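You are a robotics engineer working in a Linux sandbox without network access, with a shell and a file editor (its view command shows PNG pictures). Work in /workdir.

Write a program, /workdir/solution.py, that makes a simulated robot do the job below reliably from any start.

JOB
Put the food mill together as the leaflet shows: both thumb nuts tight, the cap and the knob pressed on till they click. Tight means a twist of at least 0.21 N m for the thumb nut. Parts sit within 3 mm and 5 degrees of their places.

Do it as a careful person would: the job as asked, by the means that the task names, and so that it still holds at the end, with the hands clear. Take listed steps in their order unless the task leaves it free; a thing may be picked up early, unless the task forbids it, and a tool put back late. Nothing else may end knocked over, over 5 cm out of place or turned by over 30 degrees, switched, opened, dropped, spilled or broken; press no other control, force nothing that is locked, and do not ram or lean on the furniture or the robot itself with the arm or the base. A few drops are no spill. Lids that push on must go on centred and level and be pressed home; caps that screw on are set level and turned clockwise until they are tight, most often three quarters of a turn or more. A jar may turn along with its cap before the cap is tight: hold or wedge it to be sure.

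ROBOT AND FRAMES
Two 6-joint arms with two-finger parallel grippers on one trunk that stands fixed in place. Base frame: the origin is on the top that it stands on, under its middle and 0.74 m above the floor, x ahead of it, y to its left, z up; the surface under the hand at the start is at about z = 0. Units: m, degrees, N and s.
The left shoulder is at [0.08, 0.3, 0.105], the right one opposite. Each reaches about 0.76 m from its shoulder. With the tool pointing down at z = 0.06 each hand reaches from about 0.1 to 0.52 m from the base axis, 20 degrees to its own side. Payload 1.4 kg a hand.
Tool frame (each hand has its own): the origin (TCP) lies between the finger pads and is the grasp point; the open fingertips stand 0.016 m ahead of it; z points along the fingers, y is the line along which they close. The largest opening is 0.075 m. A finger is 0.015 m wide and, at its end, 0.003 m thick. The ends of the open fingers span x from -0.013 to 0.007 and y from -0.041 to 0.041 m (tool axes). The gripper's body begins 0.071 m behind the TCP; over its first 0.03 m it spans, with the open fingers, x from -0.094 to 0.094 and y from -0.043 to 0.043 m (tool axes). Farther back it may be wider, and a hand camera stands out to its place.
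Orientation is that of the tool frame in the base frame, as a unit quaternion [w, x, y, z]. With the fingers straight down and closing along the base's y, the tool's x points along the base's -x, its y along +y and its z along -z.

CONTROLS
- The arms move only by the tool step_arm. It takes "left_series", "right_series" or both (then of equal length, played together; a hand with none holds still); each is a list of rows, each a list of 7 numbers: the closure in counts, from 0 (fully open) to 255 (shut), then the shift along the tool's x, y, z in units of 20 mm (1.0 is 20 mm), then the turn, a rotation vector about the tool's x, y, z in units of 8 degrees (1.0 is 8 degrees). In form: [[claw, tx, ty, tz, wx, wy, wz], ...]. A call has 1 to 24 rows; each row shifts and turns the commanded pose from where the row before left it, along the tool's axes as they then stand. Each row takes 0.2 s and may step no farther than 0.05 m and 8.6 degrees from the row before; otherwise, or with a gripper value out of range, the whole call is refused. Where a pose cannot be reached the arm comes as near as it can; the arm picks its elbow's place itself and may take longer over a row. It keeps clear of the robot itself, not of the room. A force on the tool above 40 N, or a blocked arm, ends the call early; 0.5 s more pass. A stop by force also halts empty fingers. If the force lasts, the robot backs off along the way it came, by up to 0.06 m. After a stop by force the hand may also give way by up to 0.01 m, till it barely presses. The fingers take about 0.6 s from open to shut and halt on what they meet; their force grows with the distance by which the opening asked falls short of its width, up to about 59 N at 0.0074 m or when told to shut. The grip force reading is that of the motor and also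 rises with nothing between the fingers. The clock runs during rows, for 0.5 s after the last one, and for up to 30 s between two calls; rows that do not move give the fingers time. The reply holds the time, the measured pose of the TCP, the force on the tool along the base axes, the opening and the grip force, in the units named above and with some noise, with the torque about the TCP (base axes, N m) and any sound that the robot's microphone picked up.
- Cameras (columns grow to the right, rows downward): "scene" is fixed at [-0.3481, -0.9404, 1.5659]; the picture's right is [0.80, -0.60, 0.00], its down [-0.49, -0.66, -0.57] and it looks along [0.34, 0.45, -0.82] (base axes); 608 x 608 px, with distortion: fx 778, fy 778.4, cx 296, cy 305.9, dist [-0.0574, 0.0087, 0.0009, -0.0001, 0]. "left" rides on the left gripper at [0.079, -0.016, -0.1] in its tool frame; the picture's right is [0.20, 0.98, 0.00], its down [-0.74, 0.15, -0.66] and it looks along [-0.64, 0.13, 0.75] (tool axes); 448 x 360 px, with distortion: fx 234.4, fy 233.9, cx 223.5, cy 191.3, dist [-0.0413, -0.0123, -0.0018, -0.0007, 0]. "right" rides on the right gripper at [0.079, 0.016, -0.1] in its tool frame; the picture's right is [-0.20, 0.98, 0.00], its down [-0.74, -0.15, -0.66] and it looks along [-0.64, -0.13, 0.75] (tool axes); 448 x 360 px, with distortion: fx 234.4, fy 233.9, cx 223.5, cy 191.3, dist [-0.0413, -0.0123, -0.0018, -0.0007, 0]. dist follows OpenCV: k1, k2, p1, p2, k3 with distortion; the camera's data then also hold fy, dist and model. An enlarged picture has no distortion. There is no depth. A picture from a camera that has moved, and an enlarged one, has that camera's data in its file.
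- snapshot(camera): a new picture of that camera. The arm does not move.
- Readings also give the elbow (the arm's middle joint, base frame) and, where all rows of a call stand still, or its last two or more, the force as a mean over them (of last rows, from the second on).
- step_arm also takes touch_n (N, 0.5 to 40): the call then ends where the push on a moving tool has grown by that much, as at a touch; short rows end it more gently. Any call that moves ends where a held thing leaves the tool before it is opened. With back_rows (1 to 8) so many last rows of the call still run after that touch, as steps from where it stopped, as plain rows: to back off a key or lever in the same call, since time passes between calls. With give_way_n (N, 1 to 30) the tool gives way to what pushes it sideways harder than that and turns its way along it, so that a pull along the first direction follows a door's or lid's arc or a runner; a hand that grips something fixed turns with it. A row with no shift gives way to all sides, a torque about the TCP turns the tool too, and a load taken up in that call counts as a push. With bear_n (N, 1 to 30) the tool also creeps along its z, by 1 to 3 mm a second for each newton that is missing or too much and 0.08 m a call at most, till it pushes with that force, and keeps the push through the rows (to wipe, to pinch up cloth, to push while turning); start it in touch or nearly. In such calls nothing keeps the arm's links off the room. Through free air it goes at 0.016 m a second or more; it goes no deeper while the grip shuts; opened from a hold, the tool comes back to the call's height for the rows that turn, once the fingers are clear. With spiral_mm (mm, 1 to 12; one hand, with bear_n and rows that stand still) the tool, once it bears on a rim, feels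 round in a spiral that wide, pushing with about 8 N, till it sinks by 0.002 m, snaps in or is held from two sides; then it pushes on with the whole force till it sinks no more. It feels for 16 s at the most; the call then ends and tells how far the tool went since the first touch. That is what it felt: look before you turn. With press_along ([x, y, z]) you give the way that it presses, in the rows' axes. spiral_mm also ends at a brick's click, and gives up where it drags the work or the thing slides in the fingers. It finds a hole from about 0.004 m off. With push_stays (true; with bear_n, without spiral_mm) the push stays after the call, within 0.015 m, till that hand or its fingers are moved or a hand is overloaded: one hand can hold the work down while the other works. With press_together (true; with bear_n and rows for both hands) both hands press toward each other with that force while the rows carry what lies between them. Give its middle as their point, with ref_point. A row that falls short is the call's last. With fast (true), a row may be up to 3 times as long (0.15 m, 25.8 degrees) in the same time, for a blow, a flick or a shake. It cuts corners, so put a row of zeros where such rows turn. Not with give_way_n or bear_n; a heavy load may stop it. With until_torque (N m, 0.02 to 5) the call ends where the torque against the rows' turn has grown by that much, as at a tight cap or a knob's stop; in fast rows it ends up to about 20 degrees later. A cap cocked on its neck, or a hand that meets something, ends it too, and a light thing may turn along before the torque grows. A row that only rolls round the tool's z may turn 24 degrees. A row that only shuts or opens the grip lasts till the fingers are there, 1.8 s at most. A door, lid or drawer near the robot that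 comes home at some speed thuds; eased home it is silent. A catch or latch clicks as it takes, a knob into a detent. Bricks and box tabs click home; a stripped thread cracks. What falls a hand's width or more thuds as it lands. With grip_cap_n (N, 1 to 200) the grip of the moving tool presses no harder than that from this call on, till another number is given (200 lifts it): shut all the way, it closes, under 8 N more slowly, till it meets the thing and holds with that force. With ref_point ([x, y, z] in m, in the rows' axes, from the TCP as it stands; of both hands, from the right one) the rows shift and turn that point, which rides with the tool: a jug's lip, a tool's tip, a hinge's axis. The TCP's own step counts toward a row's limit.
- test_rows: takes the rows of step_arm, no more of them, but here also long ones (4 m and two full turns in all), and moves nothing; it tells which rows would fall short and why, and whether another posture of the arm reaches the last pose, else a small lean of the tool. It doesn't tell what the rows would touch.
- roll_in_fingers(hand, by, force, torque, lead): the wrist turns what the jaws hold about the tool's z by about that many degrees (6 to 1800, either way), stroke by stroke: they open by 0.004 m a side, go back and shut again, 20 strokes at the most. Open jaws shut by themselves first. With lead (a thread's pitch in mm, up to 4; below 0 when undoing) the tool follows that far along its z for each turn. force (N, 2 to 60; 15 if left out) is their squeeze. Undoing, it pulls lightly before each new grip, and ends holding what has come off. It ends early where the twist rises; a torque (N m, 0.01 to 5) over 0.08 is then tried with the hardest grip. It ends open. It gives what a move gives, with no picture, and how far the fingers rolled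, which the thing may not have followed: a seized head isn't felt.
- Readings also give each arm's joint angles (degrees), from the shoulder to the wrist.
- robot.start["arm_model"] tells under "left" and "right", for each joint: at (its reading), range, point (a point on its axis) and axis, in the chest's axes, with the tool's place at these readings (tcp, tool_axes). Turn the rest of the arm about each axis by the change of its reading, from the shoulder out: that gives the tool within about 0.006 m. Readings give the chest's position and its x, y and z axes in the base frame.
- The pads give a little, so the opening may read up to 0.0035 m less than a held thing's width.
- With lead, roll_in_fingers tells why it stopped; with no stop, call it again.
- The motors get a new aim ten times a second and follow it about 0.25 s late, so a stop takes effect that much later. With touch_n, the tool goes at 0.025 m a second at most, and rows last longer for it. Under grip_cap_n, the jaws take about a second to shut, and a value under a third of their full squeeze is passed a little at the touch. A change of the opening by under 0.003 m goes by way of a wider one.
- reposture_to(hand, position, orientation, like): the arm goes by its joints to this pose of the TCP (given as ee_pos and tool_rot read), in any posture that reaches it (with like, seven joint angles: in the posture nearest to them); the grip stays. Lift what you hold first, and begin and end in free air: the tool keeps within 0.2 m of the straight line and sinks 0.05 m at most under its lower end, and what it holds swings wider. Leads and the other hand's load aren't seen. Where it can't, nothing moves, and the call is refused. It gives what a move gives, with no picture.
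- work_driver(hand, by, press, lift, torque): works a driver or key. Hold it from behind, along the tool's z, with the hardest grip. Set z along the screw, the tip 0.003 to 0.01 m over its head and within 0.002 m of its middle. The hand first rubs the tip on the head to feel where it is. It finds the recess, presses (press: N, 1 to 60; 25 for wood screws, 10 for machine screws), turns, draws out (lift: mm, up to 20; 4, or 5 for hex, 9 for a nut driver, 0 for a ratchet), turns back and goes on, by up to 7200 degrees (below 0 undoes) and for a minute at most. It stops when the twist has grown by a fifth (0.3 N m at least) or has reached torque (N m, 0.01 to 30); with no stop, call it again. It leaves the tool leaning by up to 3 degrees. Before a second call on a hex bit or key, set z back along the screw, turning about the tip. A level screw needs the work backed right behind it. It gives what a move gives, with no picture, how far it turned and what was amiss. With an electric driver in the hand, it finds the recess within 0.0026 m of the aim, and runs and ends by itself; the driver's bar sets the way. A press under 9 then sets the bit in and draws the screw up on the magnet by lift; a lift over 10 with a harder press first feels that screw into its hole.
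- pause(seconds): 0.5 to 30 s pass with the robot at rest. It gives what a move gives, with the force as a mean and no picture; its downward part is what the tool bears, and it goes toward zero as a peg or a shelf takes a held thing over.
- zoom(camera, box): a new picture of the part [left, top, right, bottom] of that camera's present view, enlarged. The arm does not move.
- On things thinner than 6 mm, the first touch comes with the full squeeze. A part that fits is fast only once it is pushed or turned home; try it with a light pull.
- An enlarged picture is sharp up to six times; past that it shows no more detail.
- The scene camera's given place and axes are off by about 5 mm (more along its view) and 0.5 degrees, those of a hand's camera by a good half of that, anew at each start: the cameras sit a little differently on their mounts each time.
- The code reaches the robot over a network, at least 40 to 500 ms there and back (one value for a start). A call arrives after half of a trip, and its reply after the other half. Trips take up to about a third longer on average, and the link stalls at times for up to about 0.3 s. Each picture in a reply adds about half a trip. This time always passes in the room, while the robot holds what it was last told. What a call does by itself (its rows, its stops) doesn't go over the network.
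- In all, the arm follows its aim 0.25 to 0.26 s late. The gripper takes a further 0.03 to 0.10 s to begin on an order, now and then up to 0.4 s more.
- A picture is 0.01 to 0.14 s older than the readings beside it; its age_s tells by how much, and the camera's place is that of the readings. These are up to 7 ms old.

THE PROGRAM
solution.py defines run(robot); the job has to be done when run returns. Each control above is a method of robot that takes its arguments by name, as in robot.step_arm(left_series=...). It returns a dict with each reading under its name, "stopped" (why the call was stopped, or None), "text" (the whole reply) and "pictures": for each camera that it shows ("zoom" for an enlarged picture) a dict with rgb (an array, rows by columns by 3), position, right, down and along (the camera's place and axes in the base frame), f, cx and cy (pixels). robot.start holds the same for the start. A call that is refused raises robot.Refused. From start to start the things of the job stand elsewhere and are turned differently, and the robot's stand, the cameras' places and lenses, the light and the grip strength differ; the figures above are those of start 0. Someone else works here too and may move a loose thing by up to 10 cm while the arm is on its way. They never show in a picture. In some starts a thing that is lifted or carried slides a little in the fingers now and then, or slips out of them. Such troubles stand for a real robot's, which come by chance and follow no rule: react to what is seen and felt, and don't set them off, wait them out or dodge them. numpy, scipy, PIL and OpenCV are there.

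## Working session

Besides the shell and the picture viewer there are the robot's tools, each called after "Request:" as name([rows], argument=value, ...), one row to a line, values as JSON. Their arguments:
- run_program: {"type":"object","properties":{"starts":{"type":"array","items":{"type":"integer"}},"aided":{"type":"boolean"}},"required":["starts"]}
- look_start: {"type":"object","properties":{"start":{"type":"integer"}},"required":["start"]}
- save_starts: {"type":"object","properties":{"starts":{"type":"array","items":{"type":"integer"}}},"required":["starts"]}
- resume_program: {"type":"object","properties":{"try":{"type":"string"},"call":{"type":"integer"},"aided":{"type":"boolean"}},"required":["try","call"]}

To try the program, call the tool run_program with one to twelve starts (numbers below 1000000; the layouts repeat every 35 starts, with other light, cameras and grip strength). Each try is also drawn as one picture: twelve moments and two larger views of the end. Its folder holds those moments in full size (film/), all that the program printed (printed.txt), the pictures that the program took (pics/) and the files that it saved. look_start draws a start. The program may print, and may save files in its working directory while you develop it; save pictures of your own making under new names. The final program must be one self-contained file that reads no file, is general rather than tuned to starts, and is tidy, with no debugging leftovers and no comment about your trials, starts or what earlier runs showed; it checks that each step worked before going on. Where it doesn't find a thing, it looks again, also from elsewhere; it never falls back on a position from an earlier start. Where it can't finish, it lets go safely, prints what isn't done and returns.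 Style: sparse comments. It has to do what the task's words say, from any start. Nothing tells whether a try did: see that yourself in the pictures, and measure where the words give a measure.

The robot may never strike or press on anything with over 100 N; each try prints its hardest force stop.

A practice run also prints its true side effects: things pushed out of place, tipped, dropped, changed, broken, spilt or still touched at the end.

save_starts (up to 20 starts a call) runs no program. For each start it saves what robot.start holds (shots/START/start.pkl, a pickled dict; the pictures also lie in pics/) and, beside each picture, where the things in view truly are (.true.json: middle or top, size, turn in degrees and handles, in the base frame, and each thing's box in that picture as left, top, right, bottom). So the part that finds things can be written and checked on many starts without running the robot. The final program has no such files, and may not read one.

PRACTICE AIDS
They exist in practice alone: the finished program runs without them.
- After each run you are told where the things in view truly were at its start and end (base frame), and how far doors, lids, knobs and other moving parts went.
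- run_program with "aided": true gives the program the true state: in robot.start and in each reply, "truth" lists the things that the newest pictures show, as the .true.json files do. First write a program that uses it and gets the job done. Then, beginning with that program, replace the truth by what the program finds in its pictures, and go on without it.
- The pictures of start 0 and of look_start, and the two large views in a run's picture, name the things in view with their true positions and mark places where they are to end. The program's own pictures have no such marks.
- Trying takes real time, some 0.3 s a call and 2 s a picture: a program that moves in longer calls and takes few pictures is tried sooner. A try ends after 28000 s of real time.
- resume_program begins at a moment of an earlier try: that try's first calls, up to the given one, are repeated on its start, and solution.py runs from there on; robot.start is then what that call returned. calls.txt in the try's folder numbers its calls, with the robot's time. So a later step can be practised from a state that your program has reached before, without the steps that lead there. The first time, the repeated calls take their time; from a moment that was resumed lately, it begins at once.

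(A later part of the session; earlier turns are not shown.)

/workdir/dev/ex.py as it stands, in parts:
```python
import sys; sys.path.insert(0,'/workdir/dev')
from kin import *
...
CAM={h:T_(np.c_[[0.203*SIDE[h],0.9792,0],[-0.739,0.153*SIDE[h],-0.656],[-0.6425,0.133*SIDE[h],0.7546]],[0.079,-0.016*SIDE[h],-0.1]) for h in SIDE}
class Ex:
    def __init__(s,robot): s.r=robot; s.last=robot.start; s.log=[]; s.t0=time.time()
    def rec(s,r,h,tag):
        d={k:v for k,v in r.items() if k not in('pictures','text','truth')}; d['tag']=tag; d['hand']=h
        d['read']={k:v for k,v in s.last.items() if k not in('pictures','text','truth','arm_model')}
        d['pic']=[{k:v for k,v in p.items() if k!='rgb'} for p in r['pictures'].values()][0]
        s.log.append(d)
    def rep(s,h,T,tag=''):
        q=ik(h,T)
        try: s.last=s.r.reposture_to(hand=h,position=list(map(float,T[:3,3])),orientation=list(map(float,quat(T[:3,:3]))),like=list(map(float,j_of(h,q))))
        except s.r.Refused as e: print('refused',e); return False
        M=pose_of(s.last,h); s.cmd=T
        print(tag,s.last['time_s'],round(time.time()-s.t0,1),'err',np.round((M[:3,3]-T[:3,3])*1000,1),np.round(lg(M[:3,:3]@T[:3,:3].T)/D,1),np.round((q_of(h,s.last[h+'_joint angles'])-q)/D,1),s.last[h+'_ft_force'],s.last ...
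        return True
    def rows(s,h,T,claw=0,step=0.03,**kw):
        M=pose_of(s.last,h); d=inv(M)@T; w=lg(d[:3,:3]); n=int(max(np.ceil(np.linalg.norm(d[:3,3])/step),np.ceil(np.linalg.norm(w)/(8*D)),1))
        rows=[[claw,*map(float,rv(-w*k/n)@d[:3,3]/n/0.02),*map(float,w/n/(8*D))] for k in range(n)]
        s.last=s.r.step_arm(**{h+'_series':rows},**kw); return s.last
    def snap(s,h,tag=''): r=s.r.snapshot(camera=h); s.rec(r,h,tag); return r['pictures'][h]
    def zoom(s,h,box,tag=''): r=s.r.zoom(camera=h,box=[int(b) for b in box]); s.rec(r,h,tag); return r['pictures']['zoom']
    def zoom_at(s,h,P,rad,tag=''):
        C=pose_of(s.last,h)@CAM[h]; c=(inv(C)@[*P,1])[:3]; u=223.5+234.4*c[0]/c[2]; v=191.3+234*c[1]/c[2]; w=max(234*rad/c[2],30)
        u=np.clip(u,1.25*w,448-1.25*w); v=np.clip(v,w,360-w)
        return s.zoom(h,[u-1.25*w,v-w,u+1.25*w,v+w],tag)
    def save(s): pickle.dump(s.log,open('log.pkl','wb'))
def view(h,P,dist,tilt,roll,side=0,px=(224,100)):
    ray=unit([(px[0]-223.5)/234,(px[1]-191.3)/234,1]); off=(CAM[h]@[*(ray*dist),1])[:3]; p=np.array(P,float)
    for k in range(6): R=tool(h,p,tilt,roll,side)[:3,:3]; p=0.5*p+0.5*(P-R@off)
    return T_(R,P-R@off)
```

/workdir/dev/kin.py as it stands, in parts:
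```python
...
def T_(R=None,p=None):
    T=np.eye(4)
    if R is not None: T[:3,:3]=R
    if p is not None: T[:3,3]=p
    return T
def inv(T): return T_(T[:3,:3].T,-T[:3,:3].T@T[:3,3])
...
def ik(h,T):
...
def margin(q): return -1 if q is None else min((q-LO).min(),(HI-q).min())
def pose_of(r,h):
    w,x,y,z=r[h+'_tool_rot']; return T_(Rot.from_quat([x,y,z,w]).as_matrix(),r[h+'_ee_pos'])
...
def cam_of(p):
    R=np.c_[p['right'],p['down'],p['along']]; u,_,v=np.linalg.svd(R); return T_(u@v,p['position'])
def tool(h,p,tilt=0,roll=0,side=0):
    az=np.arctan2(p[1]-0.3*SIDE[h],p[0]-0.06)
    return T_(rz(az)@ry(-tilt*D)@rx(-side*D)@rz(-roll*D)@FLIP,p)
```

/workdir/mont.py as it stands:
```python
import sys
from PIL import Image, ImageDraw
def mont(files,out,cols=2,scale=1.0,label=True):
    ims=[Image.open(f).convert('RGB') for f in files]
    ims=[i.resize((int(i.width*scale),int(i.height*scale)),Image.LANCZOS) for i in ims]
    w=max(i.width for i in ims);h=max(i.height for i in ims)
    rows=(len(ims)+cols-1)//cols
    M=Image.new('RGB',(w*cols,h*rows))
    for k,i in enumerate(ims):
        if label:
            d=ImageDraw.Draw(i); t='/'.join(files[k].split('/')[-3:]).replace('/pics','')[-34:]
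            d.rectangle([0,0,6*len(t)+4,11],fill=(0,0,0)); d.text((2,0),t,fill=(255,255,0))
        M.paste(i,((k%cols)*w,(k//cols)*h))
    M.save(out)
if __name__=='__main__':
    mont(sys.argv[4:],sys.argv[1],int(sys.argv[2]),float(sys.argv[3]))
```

Request:
run_program(starts=[4,0,1,14], aided=true)

```text
start 4: the program ran to its end; ended at 53 s after 46 calls; force stops 0; side effects: none; picture: runs/004_start4/film.png
truly, at the start (base frame, m): catch bowl middle [0.392, -0.507, 0.039], turned -90.0 degrees; spacer tube middle [0.272, -0.447, 0.064], turned -90.0 degrees; spacer tube middle [0.207, -0.447, 0.064], turned -90.0 degrees; mill hopper middle [0.38, 0.023, 0.046], turned -90.0 degrees; sieve disc middle [0.232, -0.057, 0.028], turned -90.0 degrees; mill paddle middle [0.185, 0.11, 0.059], turned 6.0 degrees; thrust bush middle [0.252, -0.517, 0.03], turned 168.0 degrees; mill bridge middle [0.412, -0.262, 0.031], turned -90.0 degrees; mill crank middle [0.393, -0.637, 0.042], turned 0.0 degrees; thumb nut middle [0.41, -0.717, 0.009], turned 124.0 degrees; thumb nut middle [0.153, -0.498, 0.012], turned -19.0 degrees; spindle cap middle [0.122, -0.626, 0.009], turned -148.0 degrees; crank knob middle [0.217, -0.572, 0.037], turned 55.0 degrees; blue tea towel middle [0.407, 0.294, 0.019]; red napkin middle [0.353, 0.262, 0.035]; linen basket middle [0.427, 0.273, 0.033], turned 0.0 degrees
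truly, at the end (base frame, m): catch bowl middle [0.392, -0.507, 0.039], turned -90.0 degrees; spacer tube middle [0.272, -0.447, 0.064], turned -90.0 degrees; spacer tube middle [0.207, -0.447, 0.064], turned -90.0 degrees; mill hopper middle [0.38, 0.023, 0.046], turned -90.0 degrees; sieve disc middle [0.232, -0.057, 0.028], turned -90.0 degrees; mill paddle middle [0.185, 0.11, 0.059], turned 6.0 degrees; thrust bush middle [0.252, -0.517, 0.03], turned 168.0 degrees; mill bridge middle [0.412, -0.262, 0.031], turned -90.0 degrees; mill crank middle [0.393, -0.637, 0.042], turned 0.0 degrees; thumb nut middle [0.41, -0.717, 0.009], turned 124.0 degrees; thumb nut middle [0.153, -0.498, 0.012], turned -19.0 degrees; spindle cap middle [0.122, -0.626, 0.009], turned -148.0 degrees; crank knob middle [0.217, -0.572, 0.037], turned 55.0 degrees; blue tea towel middle [0.407, 0.294, 0.019]; red napkin middle [0.353, 0.262, 0.035]; linen basket middle [0.427, 0.273, 0.033], turned 0.0 degrees
/workdir/runs/004_start4 2
0 4.2 4.3 err [1.1 1.7 0.9] [ 0.4  0.1 -0.6] [-0.1  0.5 -0.7  0.1 -0.3  0.6] [1.4, 0.3, 1.5] None
1 6.6 8.8 err [-1.9  0.1  0.1] [ 0.   0.4 -0.2] [ 0.  -0.  -0.2  0.6  0.3  0.1] [1.0, 1.8, 1.1] None
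2 8.9 12.5 err [ 1.4  1.2 -1.1] [ 0.5 -0.3  0.6] [-0.7 -0.4  0.6 -0.7 -0.9 -1. ] [-0.7, -2.4, -2.6] None
3 11.2 15.8 err [-1.5 -1.3 -3.2] [-0.6  0.8 -0.5] [0.5 0.1 0.6 0.3 0.8 0.7] [0.3, 1.5, -1.0] None
4 13.4 18.9 err [-3.6 -0.3 -3.3] [-0.5  1.   0.5] [ 0.6 -0.2  0.6  0.5  0.9 -0.2] [-0.3, 0.7, -0.9] None
5 16.0 23.0 err [-2.4  1.  -1.9] [0.2 0.3 0.4] [-0.2 -0.4  0.6  0.1 -0.4 -0.4] [-1.2, -0.4, -1.5] None
6 18.1 25.7 err [3.4 1.  1.9] [ 0.4 -0.6 -0.6] [-0.1  0.3 -0.4 -0.4 -0.3  0.5] [0.1, -0.9, 1.3] None
7 20.2 28.9 err [ 2.  -1.8 -3.4] [-0.7  0.2  0.2] [-0.4  0.1  0.6 -0.5  0.4 -0.6] [0.5, -1.0, -3.3] None
8 22.1 31.7 err [-2.7  0.5  3.2] [ 0.7 -0.5 -0.4] [-0.1 -0.7 -0.3  0.5 -0.5  0.4] [-0.3, -0.2, 1.1] None
9 24.1 34.4 err [ 3.8 -0.1  2.9] [-0.2 -1.1  0.6] [-0.1  0.2 -0.4 -0.9  0.  -0.8] [0.5, 1.7, 0.7] None
10 26.2 37.6 err [-3.3  1.4 -2. ] [ 0.5  0.8 -0.1] [ 0.  -0.2  0.5  0.3 -0.4  0.3] [-0.5, 0.9, -1.3] None
11 28.4 40.6 err [ 4.1 -1.2  1.6] [-0.6 -0.7 -0.2] [ 0.4  0.3 -0.5 -0.8  0.6  0.5] [0.9, 1.3, 0.8] None
12 30.9 44.0 err [-2.2  0.1  0.4] [0.1 0.7 0.4] [-0.2  0.3 -0.4  0.8 -0.4 -0.5] [0.6, -1.2, 1.3] None
13 33.5 47.1 err [1.3 1.9 2. ] [ 1.3 -0.6 -0.3] [-0.3 -0.2 -0.4 -0.5 -0.4  0.3] [-0.1, -0.2, 0.0] None
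14 36.0 50.7 err [ 1.7 -1.  -2.4] [-0.7 -0.3  0.2] [ 0.4 -0.1  0.7 -0.8  0.8  0. ] [-0.1, 0.1, -1.4] None
15 38.3 53.7 err [ 0.2 -0.6 -1.8] [-0.6 -0.2  0.4] [ 0.3 -0.3  0.6 -0.6  0.4 -0.4] [0.3, 1.9, -0.8] None
16 40.3 56.3 err [-1.5 -0.4  1.3] [-0.3  0.4 -0.5] [ 0.1 -0.  -0.5  0.7  0.6  0.5] [-0.9, 0.8, 0.0] None
17 42.8 59.0 err [3.6 2.1 2.3] [ 0.8 -0.7 -0.5] [-0.4  0.3 -0.5 -0.7 -0.5  0.3] [-0.2, -1.3, 1.3] None
18 45.3 62.5 err [-0.3  0.3 -1.9] [-0.   0.1  0.6] [-0.3 -0.2  0.5 -0.4 -0.5 -0.7] [0.8, -2.4, -2.6] None
19 47.5 65.8 err [-4.6 -0.2 -2.5] [-0.4  0.7  0.5] [-0.  -0.3  0.6  0.6  0.2 -0.6] [-0.1, 1.3, 0.5] None
20 49.6 68.7 err [ 3.7 -0.8  3.4] [-0.3 -1.3 -0.2] [ 0.1 -0.  -0.5 -0.8  0.3  0.2] [0.6, 1.3, 1.5] None
21 51.8 71.9 err [ 1.   1.1 -0.1] [ 0.7 -0.3 -0.7] [-0.2 -0.3  0.4 -0.5 -0.4  0.6] [-1.2, -1.8, -1.9] None

start 0: the program ran to its end; ended at 38 s after 46 calls; force stops 0; side effects: none; picture: runs/004_start0/film.png
truly, at the start (base frame, m): catch bowl middle [0.392, -0.307, 0.039], turned -90.0 degrees; spacer tube middle [0.272, -0.247, 0.064], turned -90.0 degrees; spacer tube middle [0.207, -0.247, 0.064], turned -90.0 degrees; mill hopper middle [0.38, 0.223, 0.046], turned -90.0 degrees; sieve disc middle [0.232, 0.143, 0.028], turned -90.0 degrees; mill paddle middle [0.107, 0.132, 0.043], turned 144.0 degrees; thrust bush middle [0.169, -0.505, 0.014], turned 32.0 degrees; mill bridge middle [0.412, -0.062, 0.031], turned -90.0 degrees; mill crank middle [0.393, -0.437, 0.042], turned 0.0 degrees; thumb nut middle [0.125, -0.198, 0.009], turned 27.0 degrees; thumb nut middle [0.145, -0.371, 0.009], turned -134.0 degrees; spindle cap middle [0.143, -0.288, 0.009], turned 28.0 degrees; crank knob middle [0.246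, -0.511, 0.021], turned 105.0 degrees; red napkin middle [0.353, 0.462, 0.035]; linen basket middle [0.427, 0.473, 0.033], turned 0.0 degrees; blue tea towel middle [0.407, 0.494, 0.019]
truly, at the end (base frame, m): catch bowl middle [0.392, -0.307, 0.039], turned -90.0 degrees; spacer tube middle [0.272, -0.247, 0.064], turned -90.0 degrees; spacer tube middle [0.207, -0.247, 0.064], turned -90.0 degrees; mill hopper middle [0.38, 0.223, 0.046], turned -90.0 degrees; sieve disc middle [0.232, 0.143, 0.028], turned -90.0 degrees; mill paddle middle [0.107, 0.132, 0.043], turned 144.0 degrees; thrust bush middle [0.169, -0.505, 0.014], turned 32.0 degrees; mill bridge middle [0.412, -0.062, 0.031], turned -90.0 degrees; mill crank middle [0.393, -0.437, 0.042], turned 0.0 degrees; thumb nut middle [0.145, -0.371, 0.009], turned -134.0 degrees; spindle cap middle [0.143, -0.288, 0.009], turned 28.0 degrees; crank knob middle [0.246, -0.511, 0.021], turned 105.0 degrees; red napkin middle [0.353, 0.462, 0.035]; linen basket middle [0.427, 0.473, 0.033], turned 0.0 degrees; mill foot middle [0.257, -0.062, 0.085], turned -90.0 degrees; blue tea towel middle [0.407, 0.494, 0.019]
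/workdir/runs/004_start0 2
0 3.8 4.2 err [ 0.  -1.1  0.7] [-0.3 -0.1  0.4] [-0.   0.2 -0.5  0.4  0.2 -0.6] [1.4, -0.8, 1.8] None
1 5.4 7.3 err [-1.2 -0.8 -1.6] [ 0.2  0.3 -0.3] [-0.1 -0.3  0.4 -0.1 -0.4  0.4] [0.4, -1.8, -2.8] None
2 7.0 10.5 err [ 3.8  1.5 -0.2] [-0.1 -0.6  0.3] [ 0.1  0.5 -0.2 -0.5  0.3 -0.5] [-0.8, -0.3, -0.7] None
3 8.5 13.0 err [-0.6 -0.1 -0. ] [-0.3  0.7 -0.5] [-0.2  0.6 -0.5  0.5 -0.3  0.5] [1.0, 1.7, 3.0] None
4 10.4 16.1 err [-3.3 -3.4 -1.4] [-0.8  0.1  0.3] [ 0.1 -0.5  0.6  0.5  0.5 -0.5] [-1.9, -1.3, -2.4] None
5 11.9 19.1 err [-0.2 -0.3 -0.1] [ 0.7  0.4 -0.5] [-0.4 -0.2  0.2 -0.2 -0.7  0.2] [-2.1, -2.5, -3.4] None
6 13.4 21.6 err [0.7 2.9 2. ] [0.7 0.2 0.6] [-0.3  0.1 -0.5 -0.5 -0.7 -0.8] [0.1, 0.2, 1.3] None
7 14.8 23.8 err [ 0.9 -5.4 -1. ] [-0.7 -0.3 -0.4] [-0.1 -0.5  0.8  0.5  0.5  0.2] [0.1, -2.8, -1.4] None
8 16.5 26.3 err [ 0.1 -0.8  0.2] [-0.7  0.1  0.5] [ 0.2  0.5 -0.4  0.5  0.2 -0.6] [0.0, 1.2, 2.7] None
9 18.4 29.8 err [-0.9 -0.2 -0.1] [-0.6  0.5 -0.4] [ 0.4  0.3 -0.4  0.5  0.5  0.7] [0.1, 1.5, 0.6] None
10 20.0 32.4 err [-0.1 -0.4 -0.8] [ 0.5 -0.   0.3] [-0.3 -0.6  0.7 -0.6 -0.5 -0.5] [0.4, -1.0, -0.6] None
11 21.4 34.5 err [ 1.  -0.4  1.3] [-0.8 -0.2  0.5] [ 0.3  0.4 -0.6  0.6  0.6 -0.5] [1.2, 2.2, 2.8] None
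12 23.0 36.9 err [-0.6  0.3 -2. ] [ 0.6  0.5 -0.2] [-0.3 -0.5  0.8 -0.7 -0.6  0.1] [0.7, -1.5, -2.3] None
13 24.9 39.2 err [3.9 0.2 0.9] [-0.4 -1.1  0.4] [ 0.4  0.2 -0.4 -0.8  0.6 -0.3] [0.5, 0.6, 1.3] None
14 26.3 41.3 err [-4.7 -2.3 -2.2] [-0.1  0.6  0.6] [-0.2 -0.6  0.9  0.3 -0.5 -0.6] [-1.9, -1.7, -2.0] None
15 27.9 43.6 err [ 0.1 -0.1 -1.3] [-0.4 -0.6 -0. ] [ 0.4 -0.4  0.6 -0.7  0.6  0.2] [-1.6, 0.9, -0.8] None
16 29.5 46.4 err [-0.1  1.  -1.6] [ 0.6  0.2 -0.3] [-0.3 -0.2  0.6 -0.6 -0.5  0.3] [-1.4, -2.6, -3.8] None
17 31.1 48.9 err [ 0.5 -0.2  0.6] [-0.4  0.4 -0.4] [ 0.1  0.6 -0.7  0.5  0.3  0.4] [-0.3, 0.8, 0.6] None
18 32.7 51.5 err [-0.5 -0.3 -1.1] [0.4 0.1 0.2] [-0.  -0.5  0.7 -0.6 -0.3 -0.2] [0.9, -2.6, -1.6] None
19 34.2 53.9 err [-3.  -4.9 -0.4] [-1.   0.   0.5] [ 0.2 -0.5  0.5  0.7  0.4 -0.3] [-1.1, -1.8, -1.5] None
20 36.0 56.7 err [-0.5 -0.2 -0.7] [-0.5  0.6 -0.2] [ 0.2  0.5 -0.4  0.6  0.3  0.3] [2.7, 1.8, 2.8] None
21 37.8 59.0 err [ 0.6  3.7 -3.6] [-0.3  0.3  0.4] [-0.1  0.6  0.3 -0.8 -0.3 -0.5] [0.6, 0.0, -0.8] None

start 1: the program ran to its end; ended at 38 s after 46 calls; force stops 0; side effects: none; picture: runs/004_start1/film.png
truly, at the start (base frame, m): catch bowl middle [0.392, -0.207, 0.039], turned -90.0 degrees; spacer tube middle [0.272, -0.147, 0.064], turned -90.0 degrees; spacer tube middle [0.207, -0.147, 0.064], turned -90.0 degrees; mill hopper middle [0.38, 0.323, 0.046], turned -90.0 degrees; sieve disc middle [0.198, 0.261, 0.028], turned -98.0 degrees; mill paddle middle [0.136, 0.391, 0.045], turned 75.0 degrees; thrust bush middle [0.122, 0.02, 0.014], turned 127.0 degrees; mill bridge middle [0.412, 0.038, 0.031], turned -90.0 degrees; mill crank middle [0.393, -0.337, 0.042], turned 0.0 degrees; thumb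 nut middle [0.109, -0.119, 0.009], turned 24.0 degrees; thumb nut middle [0.416, -0.397, 0.009], turned 76.0 degrees; spindle cap middle [0.182, -0.364, 0.025], turned 103.0 degrees; yellow t-shirt middle [0.608, -0.29, 0.039]; shirt basket middle [0.599, -0.3, 0.033], turned -90.0 degrees; mill leaflet middle [0.597, 0.124, 0.133], turned -91.0 degrees; red napkin middle [0.353, 0.562, 0.035]
truly, at the end (base frame, m): catch bowl middle [0.392, -0.207, 0.039], turned -90.0 degrees; spacer tube middle [0.272, -0.147, 0.064], turned -90.0 degrees; spacer tube middle [0.207, -0.147, 0.064], turned -90.0 degrees; mill hopper middle [0.38, 0.323, 0.046], turned -90.0 degrees; sieve disc middle [0.198, 0.261, 0.028], turned -98.0 degrees; mill paddle middle [0.136, 0.391, 0.045], turned 75.0 degrees; thrust bush middle [0.122, 0.02, 0.014], turned 127.0 degrees; mill bridge middle [0.412, 0.038, 0.031], turned -90.0 degrees; mill crank middle [0.393, -0.337, 0.042], turned 0.0 degrees; thumb nut middle [0.109, -0.119, 0.009], turned 24.0 degrees; thumb nut middle [0.416, -0.397, 0.009], turned 76.0 degrees; spindle cap middle [0.182, -0.364, 0.025], turned 103.0 degrees; crank knob middle [0.201, -0.243, 0.037], turned 45.0 degrees; mill foot middle [0.257, 0.038, 0.085], turned -90.0 degrees; mill board middle [0.322, 0.038, 0.016], turned -90.0 degrees; mill leaflet middle [0.597, 0.124, 0.133], turned -91.0 degrees
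/workdir/runs/004_start1 2
0 3.7 4.5 err [ 1.4 -0.7 -0.5] [-0.8  0.3 -0.2] [-0.1  0.7 -0.6  0.6  0.4 -0.1] [2.3, 1.1, 2.6] None
1 5.1 7.5 err [-2.8 -4.2 -0.6] [-0.1  0.3 -0. ] [-0.3 -0.8  0.8  0.3 -0.3 -0.2] [-1.9, -2.1, -3.1] None
2 6.7 10.9 err [-0.6 -0.3  0.2] [ 0.7  0.4 -0.4] [-0.3 -0.4  0.3 -0.4 -0.6  0.3] [0.5, -0.7, 0.0] None
3 8.2 13.6 err [ 3.9  4.8 -1.3] [-0.  -0.9  0.4] [ 0.4  0.7 -0.3 -1.   0.7 -0.3] [0.8, 2.7, 0.9] None
4 9.6 16.1 err [ 3.4  2.  -5.2] [-0.7 -0.1  0.3] [ 0.3  0.7  0.6 -0.8  0.6 -0.3] [-0.1, 0.4, 0.0] None
5 11.2 18.8 err [-0.3 -0.  -1.4] [-0.4  0.9 -0.3] [-0.2  0.6 -0.4  0.6 -0.6  0.2] [1.4, -0.4, -1.3] None
6 13.1 22.5 err [-1.1 -0.3  1.1] [ 0.2 -0.9  0.4] [ 0.3 -0.8  0.6 -0.7  0.4 -0.3] [-4.0, -3.3, -3.2] None
7 14.7 25.1 err [-0.1 -0.7  0.1] [-0.3  0.5 -0.4] [-0.2  0.4 -0.5  0.6 -0.4  0.2] [0.5, 1.2, 0.1] None
8 16.2 27.5 err [ 2.2 -1.5  1.4] [ 0.3 -0.2 -0.2] [-0.3 -0.5  0.3 -0.3  0.1 -0.1] [0.4, -4.5, -3.0] None
9 17.8 30.1 err [1.  0.  0.5] [-0.5 -0.1  0.1] [ 0.1  0.5 -0.6  0.5  0.2 -0.2] [-0.6, 1.4, 1.2] None
10 19.7 32.7 err [-0.5 -0.3 -2.3] [-0.9  0.5 -0. ] [ 0.3  0.7 -0.5  0.8  0.5  0.2] [1.5, 1.6, 2.0] None
11 21.8 36.2 err [-0.2  0.2 -0.9] [ 0.1 -0.8  0.3] [ 0.3 -0.4  0.6 -0.6  0.3 -0.3] [-2.0, 0.1, -1.6] None
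12 23.2 38.8 err [-0.3 -0.2 -1.2] [ 0.1 -1.   0.6] [ 0.2 -0.6  0.8 -0.9  0.4 -0.6] [-1.4, 0.2, -1.8] None
13 24.9 41.2 err [ 2.2  4.3 -0.1] [ 0.5  0.2 -0.1] [-0.3  0.8 -0.5 -0.5 -0.5  0.1] [0.5, 2.2, 2.8] None
14 26.4 43.8 err [-2.  -3.1 -0.2] [ 0.3  0.6 -0.5] [-0.3 -0.7  0.7  0.1 -0.7  0.4] [-0.8, -3.5, -2.5] None
15 28.0 46.1 err [-1.2 -1.5  0.4] [-0.7  0.1  0.3] [ 0.3  0.3 -0.5  0.9  0.1 -0.4] [0.5, -0.3, 2.5] None
16 29.6 48.8 err [-3.5 -4.2 -0.3] [-0.5  0.2 -0.1] [ 0.1 -0.7  0.6  0.6  0.2  0.1] [-2.5, -1.6, -2.1] None
17 31.4 51.2 err [3.4 3.3 1.2] [ 0.3 -0.7  0.1] [ 0.1  0.5 -0.5 -0.7  0.3 -0.2] [0.5, 0.9, 1.8] None
18 32.8 53.7 err [-0.9  0.1  0.1] [ 0.3 -1.3  0.6] [ 0.3 -0.9  1.  -1.1  0.4 -0.5] [-2.9, -1.8, -3.9] None
19 34.8 56.4 err [-0.9 -2.6  3.9] [ 0.5  0.2 -0.4] [-0.1 -0.5 -0.4  0.6 -0.2  0.5] [0.9, -0.2, 1.6] None
20 36.6 59.1 err [-0.2 -0.2 -1.1] [-0.7  0.1  0.3] [ 0.3  0.5 -0.4  0.5  0.4 -0.2] [0.1, 0.8, 1.3] None
21 38.0 61.4 err [-2.2 -2.6 -1.3] [-0.1  0.7 -0.6] [-0.3 -0.4  0.7  0.3 -0.3  0.4] [-1.5, -2.3, -2.5] None

start 14: the program ran to its end; ended at 31 s after 46 calls; force stops 0; side effects: none; picture: runs/004_start14/film.png
truly, at the start (base frame, m): catch bowl middle [0.392, -0.507, 0.039], turned -90.0 degrees; spacer tube middle [0.272, -0.447, 0.064], turned -90.0 degrees; spacer tube middle [0.207, -0.447, 0.064], turned -90.0 degrees; mill hopper middle [0.358, 0.02, 0.046], turned 180.0 degrees; sieve disc middle [0.157, -0.054, 0.025], turned -163.0 degrees; mill paddle middle [0.139, 0.082, 0.045], turned -125.0 degrees; thrust bush middle [0.209, -0.702, 0.014], turned -133.0 degrees; mill bridge middle [0.412, -0.262, 0.031], turned -90.0 degrees; mill crank middle [0.393, -0.637, 0.042], turned 0.0 degrees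; thumb nut middle [0.13, -0.469, 0.009], turned -46.0 degrees; thumb nut middle [0.287, -0.664, 0.025], turned -48.0 degrees; spindle cap middle [0.294, -0.613, 0.025], turned -3.0 degrees; crank knob middle [0.112, -0.535, 0.021], turned -33.0 degrees; red napkin middle [0.353, 0.262, 0.035]; blue tea towel middle [0.407, 0.294, 0.019]; linen basket middle [0.427, 0.273, 0.033], turned 0.0 degrees
truly, at the end (base frame, m): catch bowl middle [0.392, -0.507, 0.039], turned -90.0 degrees; spacer tube middle [0.272, -0.447, 0.064], turned -90.0 degrees; spacer tube middle [0.207, -0.447, 0.064], turned -90.0 degrees; mill hopper middle [0.358, 0.02, 0.046], turned 180.0 degrees; mill paddle middle [0.139, 0.082, 0.045], turned -125.0 degrees; thrust bush middle [0.209, -0.702, 0.014], turned -133.0 degrees; mill bridge middle [0.412, -0.262, 0.031], turned -90.0 degrees; mill crank middle [0.393, -0.637, 0.042], turned 0.0 degrees; thumb nut middle [0.13, -0.469, 0.009], turned -46.0 degrees; thumb nut middle [0.287, -0.664, 0.025], turned -48.0 degrees; spindle cap middle [0.294, -0.613, 0.025], turned -3.0 degrees; crank knob middle [0.112, -0.535, 0.021], turned -33.0 degrees; red napkin middle [0.353, 0.262, 0.035]; blue tea towel middle [0.407, 0.294, 0.019]; linen basket middle [0.427, 0.273, 0.033], turned 0.0 degrees; green dish cloth middle [0.489, 0.277, 0.032]
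/workdir/runs/004_start14 2
0 3.4 3.7 err [0.8 2.1 0.1] [ 0.8  0.5 -0.2] [-0.3  0.5 -0.5  0.1 -1.   0.1] [2.1, 0.8, 1.9] None
1 4.8 6.3 err [-2.  -0.6  0.6] [-0.5  0.8 -0.4] [ 0.7  0.4 -0.5  0.7  1.1  0.7] [1.3, 1.0, 0.8] None
2 6.2 9.1 err [ 0.8  1.6 -1.5] [ 0.3 -0.3  0.4] [ 0.3 -0.3  0.6 -0.7 -0.1  0. ] [-1.3, -0.1, -2.9] None
3 7.4 12.1 err [-1.8 -1.5 -2.8] [-0.5  0.7 -0.2] [ 0.3 -0.   0.5  0.4  0.5  0.3] [0.5, -0.8, 1.3] None
4 8.7 14.3 err [-4.2 -0.6 -3.2] [-0.2  1.  -0. ] [-0.2 -0.4  0.8  0.5  0.4 -0.4] [-0.2, 0.3, -2.0] None
5 10.3 17.0 err [-2.2  1.  -1.5] [0.5 0.2 0.3] [-0.3 -0.4  0.6  0.1 -0.6 -0.5] [-0.7, -0.3, -2.2] None
6 11.4 19.2 err [3.9 1.5 2.6] [ 0.7 -0.5 -0.3] [-0.3  0.5 -0.6 -0.4 -0.6  0.2] [0.3, -0.3, -0.1] None
7 12.5 21.7 err [ 1.6 -0.9 -3. ] [-0.5  0.2 -0.1] [-0.2  0.2  0.5 -0.5  0.3 -0.3] [0.5, -0.5, -1.3] None
8 13.5 23.8 err [-2.7  1.   3.2] [ 0.6 -0.   0.1] [-0.  -0.3 -0.5  0.7 -0.6  0.1] [-0.5, -0.3, 1.3] None
9 14.5 26.2 err [3.4 0.2 3.5] [-0.4 -1.   0.2] [ 0.5  0.3 -0.6 -0.6  0.5  0. ] [0.0, -1.2, 0.2] None
10 15.7 28.4 err [-3.9  1.3 -2.7] [ 0.4  0.8 -0.1] [ 0.2 -0.3  0.7  0.3 -0.3  0.3] [-0.3, 1.1, 0.6] None
11 17.0 30.7 err [ 4. -2.  1.] [-0.6 -0.4 -0.2] [ 0.2  0.5 -0.5 -0.6  0.5  0.2] [1.0, 1.1, 0.3] None
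12 18.5 33.7 err [-1.4  0.5  0.4] [0.5 0.9 0.2] [-0.6  0.6 -0.6  0.8 -0.9 -0.5] [0.6, -0.8, 2.7] None
13 20.2 36.1 err [1.4 2.4 2.3] [ 1.4 -0.2 -0.2] [-0.5 -0.1 -0.7 -0.5 -0.9  0. ] [0.7, -0.1, 0.7] None
14 21.7 38.6 err [ 2.4 -1.5 -2.7] [-0.7 -0.4  0.2] [ 0.1  0.   0.7 -1.   0.6 -0.3] [0.0, 0.3, -0.8] None
15 22.9 40.9 err [-0.  -0.7 -2.2] [-0.7 -0.2  0.5] [ 0.3 -0.2  0.5 -0.5  0.7 -0.4] [0.2, -0.8, -0.8] None
16 24.0 43.3 err [-1.8 -1.   1.4] [-0.5  0.3 -0.2] [ 0.1  0.1 -0.5  0.7  0.6  0.1] [0.4, 0.8, 2.6] None
17 25.6 45.9 err [3.2 2.7 2.5] [ 1.  -0.8 -0. ] [-0.3  0.  -0.3 -0.8 -0.7  0.2] [0.1, 0.0, 2.2] None
18 27.1 48.6 err [-0.6  1.4 -1.8] [0.4 0.1 0.2] [ 0.1 -0.3  0.6 -0.4 -0.4  0.1] [0.0, -2.0, -3.4] None
19 28.4 50.9 err [-3.7 -0.6 -1.9] [-0.5  0.4  0.4] [ 0.1 -0.4  0.5  0.4  0.4 -0.4] [-1.0, 1.2, -1.9] None
20 29.5 53.3 err [ 4.1 -0.8  2.6] [-0.6 -0.6 -0.4] [ 0.7  0.4 -0.6 -0.6  0.9  0.7] [1.0, -0.5, 0.9] None
21 30.8 55.6 err [ 0.7  1.7 -1. ] [ 0.7 -0.3 -0.4] [ 0.  -0.3  0.6 -0.7 -0.3  0.5] [0.0, -1.2, -1.0] None
```

```bash
cd /workdir; ls runs; cat runs/004*/printed.txt | head -60
```

```text
002_start0
003_start0
004_start0
004_start1
004_start14
004_start4
/workdir/runs/004_start0 2
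0 3.8 4.2 err [ 0.  -1.1  0.7] [-0.3 -0.1  0.4] [-0.   0.2 -0.5  0.4  0.2 -0.6] [1.4, -0.8, 1.8] None
1 5.4 7.3 err [-1.2 -0.8 -1.6] [ 0.2  0.3 -0.3] [-0.1 -0.3  0.4 -0.1 -0.4  0.4] [0.4, -1.8, -2.8] None
2 7.0 10.5 err [ 3.8  1.5 -0.2] [-0.1 -0.6  0.3] [ 0.1  0.5 -0.2 -0.5  0.3 -0.5] [-0.8, -0.3, -0.7] None
3 8.5 13.0 err [-0.6 -0.1 -0. ] [-0.3  0.7 -0.5] [-0.2  0.6 -0.5  0.5 -0.3  0.5] [1.0, 1.7, 3.0] None
4 10.4 16.1 err [-3.3 -3.4 -1.4] [-0.8  0.1  0.3] [ 0.1 -0.5  0.6  0.5  0.5 -0.5] [-1.9, -1.3, -2.4] None
5 11.9 19.1 err [-0.2 -0.3 -0.1] [ 0.7  0.4 -0.5] [-0.4 -0.2  0.2 -0.2 -0.7  0.2] [-2.1, -2.5, -3.4] None
6 13.4 21.6 err [0.7 2.9 2. ] [0.7 0.2 0.6] [-0.3  0.1 -0.5 -0.5 -0.7 -0.8] [0.1, 0.2, 1.3] None
7 14.8 23.8 err [ 0.9 -5.4 -1. ] [-0.7 -0.3 -0.4] [-0.1 -0.5  0.8  0.5  0.5  0.2] [0.1, -2.8, -1.4] None
8 16.5 26.3 err [ 0.1 -0.8  0.2] [-0.7  0.1  0.5] [ 0.2  0.5 -0.4  0.5  0.2 -0.6] [0.0, 1.2, 2.7] None
9 18.4 29.8 err [-0.9 -0.2 -0.1] [-0.6  0.5 -0.4] [ 0.4  0.3 -0.4  0.5  0.5  0.7] [0.1, 1.5, 0.6] None
10 20.0 32.4 err [-0.1 -0.4 -0.8] [ 0.5 -0.   0.3] [-0.3 -0.6  0.7 -0.6 -0.5 -0.5] [0.4, -1.0, -0.6] None
11 21.4 34.5 err [ 1.  -0.4  1.3] [-0.8 -0.2  0.5] [ 0.3  0.4 -0.6  0.6  0.6 -0.5] [1.2, 2.2, 2.8] None
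12 23.0 36.9 err [-0.6  0.3 -2. ] [ 0.6  0.5 -0.2] [-0.3 -0.5  0.8 -0.7 -0.6  0.1] [0.7, -1.5, -2.3] None
13 24.9 39.2 err [3.9 0.2 0.9] [-0.4 -1.1  0.4] [ 0.4  0.2 -0.4 -0.8  0.6 -0.3] [0.5, 0.6, 1.3] None
14 26.3 41.3 err [-4.7 -2.3 -2.2] [-0.1  0.6  0.6] [-0.2 -0.6  0.9  0.3 -0.5 -0.6] [-1.9, -1.7, -2.0] None
15 27.9 43.6 err [ 0.1 -0.1 -1.3] [-0.4 -0.6 -0. ] [ 0.4 -0.4  0.6 -0.7  0.6  0.2] [-1.6, 0.9, -0.8] None
16 29.5 46.4 err [-0.1  1.  -1.6] [ 0.6  0.2 -0.3] [-0.3 -0.2  0.6 -0.6 -0.5  0.3] [-1.4, -2.6, -3.8] None
17 31.1 48.9 err [ 0.5 -0.2  0.6] [-0.4  0.4 -0.4] [ 0.1  0.6 -0.7  0.5  0.3  0.4] [-0.3, 0.8, 0.6] None
18 32.7 51.5 err [-0.5 -0.3 -1.1] [0.4 0.1 0.2] [-0.  -0.5  0.7 -0.6 -0.3 -0.2] [0.9, -2.6, -1.6] None
19 34.2 53.9 err [-3.  -4.9 -0.4] [-1.   0.   0.5] [ 0.2 -0.5  0.5  0.7  0.4 -0.3] [-1.1, -1.8, -1.5] None
20 36.0 56.7 err [-0.5 -0.2 -0.7] [-0.5  0.6 -0.2] [ 0.2  0.5 -0.4  0.6  0.3  0.3] [2.7, 1.8, 2.8] None
21 37.8 59.0 err [ 0.6  3.7 -3.6] [-0.3  0.3  0.4] [-0.1  0.6  0.3 -0.8 -0.3 -0.5] [0.6, 0.0, -0.8] None
/workdir/runs/004_start1 2
0 3.7 4.5 err [ 1.4 -0.7 -0.5] [-0.8  0.3 -0.2] [-0.1  0.7 -0.6  0.6  0.4 -0.1] [2.3, 1.1, 2.6] None
1 5.1 7.5 err [-2.8 -4.2 -0.6] [-0.1  0.3 -0. ] [-0.3 -0.8  0.8  0.3 -0.3 -0.2] [-1.9, -2.1, -3.1] None
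2 6.7 10.9 err [-0.6 -0.3  0.2] [ 0.7  0.4 -0.4] [-0.3 -0.4  0.3 -0.4 -0.6  0.3] [0.5, -0.7, 0.0] None
3 8.2 13.6 err [ 3.9  4.8 -1.3] [-0.  -0.9  0.4] [ 0.4  0.7 -0.3 -1.   0.7 -0.3] [0.8, 2.7, 0.9] None
4 9.6 16.1 err [ 3.4  2.  -5.2] [-0.7 -0.1  0.3] [ 0.3  0.7  0.6 -0.8  0.6 -0.3] [-0.1, 0.4, 0.0] None
5 11.2 18.8 err [-0.3 -0.  -1.4] [-0.4  0.9 -0.3] [-0.2  0.6 -0.4  0.6 -0.6  0.2] [1.4, -0.4, -1.3] None
6 13.1 22.5 err [-1.1 -0.3  1.1] [ 0.2 -0.9  0.4] [ 0.3 -0.8  0.6 -0.7  0.4 -0.3] [-4.0, -3.3, -3.2] None
7 14.7 25.1 err [-0.1 -0.7  0.1] [-0.3  0.5 -0.4] [-0.2  0.4 -0.5  0.6 -0.4  0.2] [0.5, 1.2, 0.1] None
8 16.2 27.5 err [ 2.2 -1.5  1.4] [ 0.3 -0.2 -0.2] [-0.3 -0.5  0.3 -0.3  0.1 -0.1] [0.4, -4.5, -3.0] None
9 17.8 30.1 err [1.  0.  0.5] [-0.5 -0.1  0.1] [ 0.1  0.5 -0.6  0.5  0.2 -0.2] [-0.6, 1.4, 1.2] None
10 19.7 32.7 err [-0.5 -0.3 -2.3] [-0.9  0.5 -0. ] [ 0.3  0.7 -0.5  0.8  0.5  0.2] [1.5, 1.6, 2.0] None
11 21.8 36.2 err [-0.2  0.2 -0.9] [ 0.1 -0.8  0.3] [ 0.3 -0.4  0.6 -0.6  0.3 -0.3] [-2.0, 0.1, -1.6] None
12 23.2 38.8 err [-0.3 -0.2 -1.2] [ 0.1 -1.   0.6] [ 0.2 -0.6  0.8 -0.9  0.4 -0.6] [-1.4, 0.2, -1.8] None
13 24.9 41.2 err [ 2.2  4.3 -0.1] [ 0.5  0.2 -0.1] [-0.3  0.8 -0.5 -0.5 -0.5  0.1] [0.5, 2.2, 2.8] None
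14 26.4 43.8 err [-2.  -3.1 -0.2] [ 0.3  0.6 -0.5] [-0.3 -0.7  0.7  0.1 -0.7  0.4] [-0.8, -3.5, -2.5] None
15 28.0 46.1 err [-1.2 -1.5  0.4] [-0.7  0.1  0.3] [ 0.3  0.3 -0.5  0.9  0.1 -0.4] [0.5, -0.3, 2.5] None
16 29.6 48.8 err [-3.5 -4.2 -0.3] [-0.5  0.2 -0.1] [ 0.1 -0.7  0.6  0.6  0.2  0.1] [-2.5, -1.6, -2.1] None
17 31.4 51.2 err [3.4 3.3 1.2] [ 0.3 -0.7  0.1] [ 0.1  0.5 -0.5 -0.7  0.3 -0.2] [0.5, 0.9, 1.8] None
18 32.8 53.7 err [-0.9  0.1  0.1] [ 0.3 -1.3  0.6] [ 0.3 -0.9  1.  -1.1  0.4 -0.5] [-2.9, -1.8, -3.9] None
19 34.8 56.4 err [-0.9 -2.6  3.9] [ 0.5  0.2 -0.4] [-0.1 -0.5 -0.4  0.6 -0.2  0.5] [0.9, -0.2, 1.6] None
20 36.6 59.1 err [-0.2 -0.2 -1.1] [-0.7  0.1  0.3] [ 0.3  0.5 -0.4  0.5  0.4 -0.2] [0.1, 0.8, 1.3] None
21 38.0 61.4 err [-2.2 -2.6 -1.3] [-0.1  0.7 -0.6] [-0.3 -0.4  0.7  0.3 -0.3  0.4] [-1.5, -2.3, -2.5] None
/workdir/runs/004_start14 2
0 3.4 3.7 err [0.8 2.1 0.1] [ 0.8  0.5 -0.2] [-0.3  0.5 -0.5  0.1 -1.   0.1] [2.1, 0.8, 1.9] None
1 4.8 6.3 err [-2.  -0.6  0.6] [-0.5  0.8 -0.4] [ 0.7  0.4 -0.5  0.7  1.1  0.7] [1.3, 1.0, 0.8] None
2 6.2 9.1 err [ 0.8  1.6 -1.5] [ 0.3 -0.3  0.4] [ 0.3 -0.3  0.6 -0.7 -0.1  0. ] [-1.3, -0.1, -2.9] None
3 7.4 12.1 err [-1.8 -1.5 -2.8] [-0.5  0.7 -0.2] [ 0.3 -0.   0.5  0.4  0.5  0.3] [0.5, -0.8, 1.3] None
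4 8.7 14.3 err [-4.2 -0.6 -3.2] [-0.2  1.  -0. ] [-0.2 -0.4  0.8  0.5  0.4 -0.4] [-0.2, 0.3, -2.0] None
5 10.3 17.0 err [-2.2  1.  -1.5] [0.5 0.2 0.3] [-0.3 -0.4  0.6  0.1 -0.6 -0.5] [-0.7, -0.3, -2.2] None
6 11.4 19.2 err [3.9 1.5 2.6] [ 0.7 -0.5 -0.3] [-0.3  0.5 -0.6 -0.4 -0.6  0.2] [0.3, -0.3, -0.1] None
7 12.5 21.7 err [ 1.6 -0.9 -3. ] [-0.5  0.2 -0.1] [-0.2  0.2  0.5 -0.5  0.3 -0.3] [0.5, -0.5, -1.3] None
8 13.5 23.8 err [-2.7  1.   3.2] [ 0.6 -0.   0.1] [-0.  -0.3 -0.5  0.7 -0.6  0.1] [-0.5, -0.3, 1.3] None
9 14.5 26.2 err [3.4 0.2 3.5] [-0.4 -1.   0.2] [ 0.5  0.3 -0.6 -0.6  0.5  0. ] [0.0, -1.2, 0.2] None
10 15.7 28.4 err [-3.9  1.3 -2.7] [ 0.4  0.8 -0.1] [ 0.2 -0.3  0.7  0.3 -0.3  0.3] [-0.3, 1.1, 0.6] None
11 17.0 30.7 err [ 4. -2.  1.] [-0.6 -0.4 -0.2] [ 0.2  0.5 -0.5 -0.6  0.5  0.2] [1.0, 1.1, 0.3] None
12 18.5 33.7 err [-1.4  0.5  0.4] [0.5 0.9 0.2] [-0.6  0.6 -0.6  0.8 -0.9 -0.5] [0.6, -0.8, 2.7] None
```

```bash
cd /workdir; ls runs/004_start4/pics | head -12; python3 mont.py /tmp/c.png 4 1 $(ls runs/004_start4/pics/0*_right.png | sed -n 2,13p)
```

```text
000_left.json
000_left.png
000_right.json
000_right.png
000_scene.json
000_scene.png
004_right.json
004_right.png
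007_right.json
007_right.png
009_right.json
009_right.png
```

View /tmp/c.png

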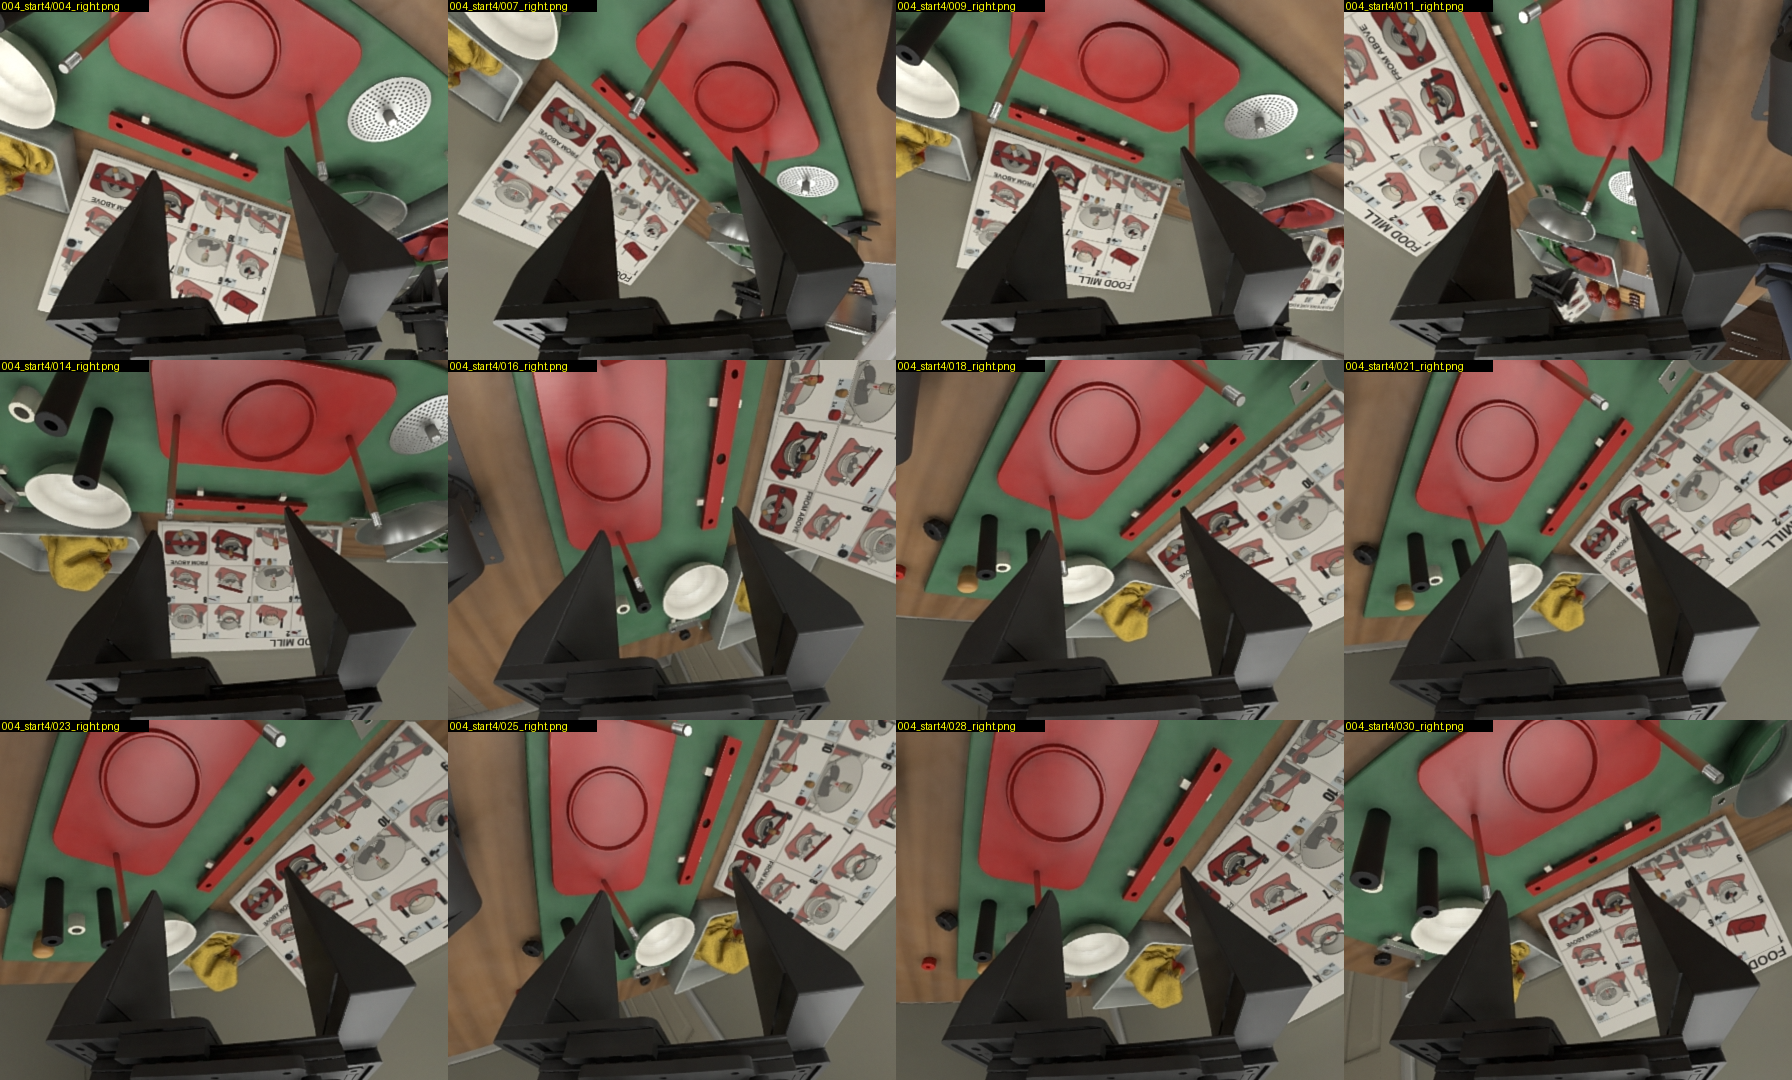

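```bash
cd /workdir; python3 - <<'E'
import re
s=open('dev/ex.py').read()
s=s.replace("class Ex:","_print=print\ndef print(*a):\n    with open('log.txt','a') as f: _print(*a,file=f)\nclass Ex:")
s=s.replace("d['hand']=h","d['hand']=h; d['truth']=r.get('truth')")
s=s.replace("    def save(s)","""    def scene_at(s,P,rad,tag=''):
        p=s.r.start['pictures']['scene']; c=(inv(cam_of(p))@[*P,1])[:3]; u=p['cx']+p['f']*c[0]/c[2]; v=p['cy']+p['f']*c[1]/c[2]; w=max(p['f']*rad/c[2],50)
        u=np.clip(u,w,608-w); v=np.clip(v,w,608-w)
        return s.zoom('scene',[u-w,v-w,u+w,v+w],tag)
    def save(s)""")
open('dev/ex.py','w').write(s)
E
cat > solution.py <<'E'
import sys; sys.path.insert(0,'/workdir/dev')
from ex import *
def run(robot):
    e=Ex(robot); h='right'
    tr=robot.start['truth']
    y0=[t for t in tr if t['name']=='mill bridge'][0]['centre'][1]
    M=pose_of(e.last,h); p=M[:3,3]
    e.rows(h,T_(M[:3,:3],p+[0,0,0.02]))
    e.rows(h,tool(h,p+[-0.01,0,0.11],18))
    rng=np.random.default_rng(1)
    for P,rad,name in [([0.55,y0-0.13,0.06],0.05,'leaf'),([0.55,y0-0.02,0.06],0.05,'leaf'),([0.58,y0-0.13,0.14],0.05,'leaf')]:
        e.rep(h,tool(h,[0.39,P[1],P[2]+0.13],22)); e.snap(h,'cal'); 
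        for dy in (0,0.09): e.zoom_at(h,np.array(P)+[0,dy,0],rad,name)
    items=[(t['name'],np.array(t['centre']),0.65*max(t['size'])) for t in tr if t['name'] in ('catch bowl','spacer tube','mill hopper','sieve disc','mill paddle','thrust bush','mill bridge','mill crank','thumb nut','spindle cap','crank knob')]
    items+=[('rod',np.array([0.257,y0+s*0.105,0.14]),0.03) for s in (-1,1)]+[('foot',np.array([0.257,y0,0.03]),0.08)]
    items.sort(key=lambda t:t[1][1])
    for name,P,rad in items:
        n=0
        for k in range(3000):
            T=view(h,P,rng.uniform(0.14,0.2+k*0.0002),rng.uniform(0,30),rng.uniform(-100,100),rng.uniform(-15,15),(rng.uniform(190,260),rng.uniform(60,130)))
            if margin(ik(h,T))<3*D or T[2,3]<0.2 or T[0,3]>0.43 or T[0,3]<0.1 or np.hypot(T[0,3],T[1,3])<0.22: continue
            if e.rep(h,T,name): e.snap(h,'cal'); e.zoom_at(h,P,rad,name); n+=1
            if n==2: break
    for roll in (0,90,-90):
        e.rep(h,tool(h,[0.2,-0.55,0.17],5,roll)); e.scene_at(np.array([0.2,-0.55,0.27]),0.18,'hand')
    for c in (0,100,180,255):
        e.rows(h,pose_of(e.last,h),c); e.zoom(h,[124,110,324,270],'fing')
    e.scene_at(np.array([0.2,-0.55,0.22]),0.1,'hand')
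    e.save()
E
```

```text
(no output)
```

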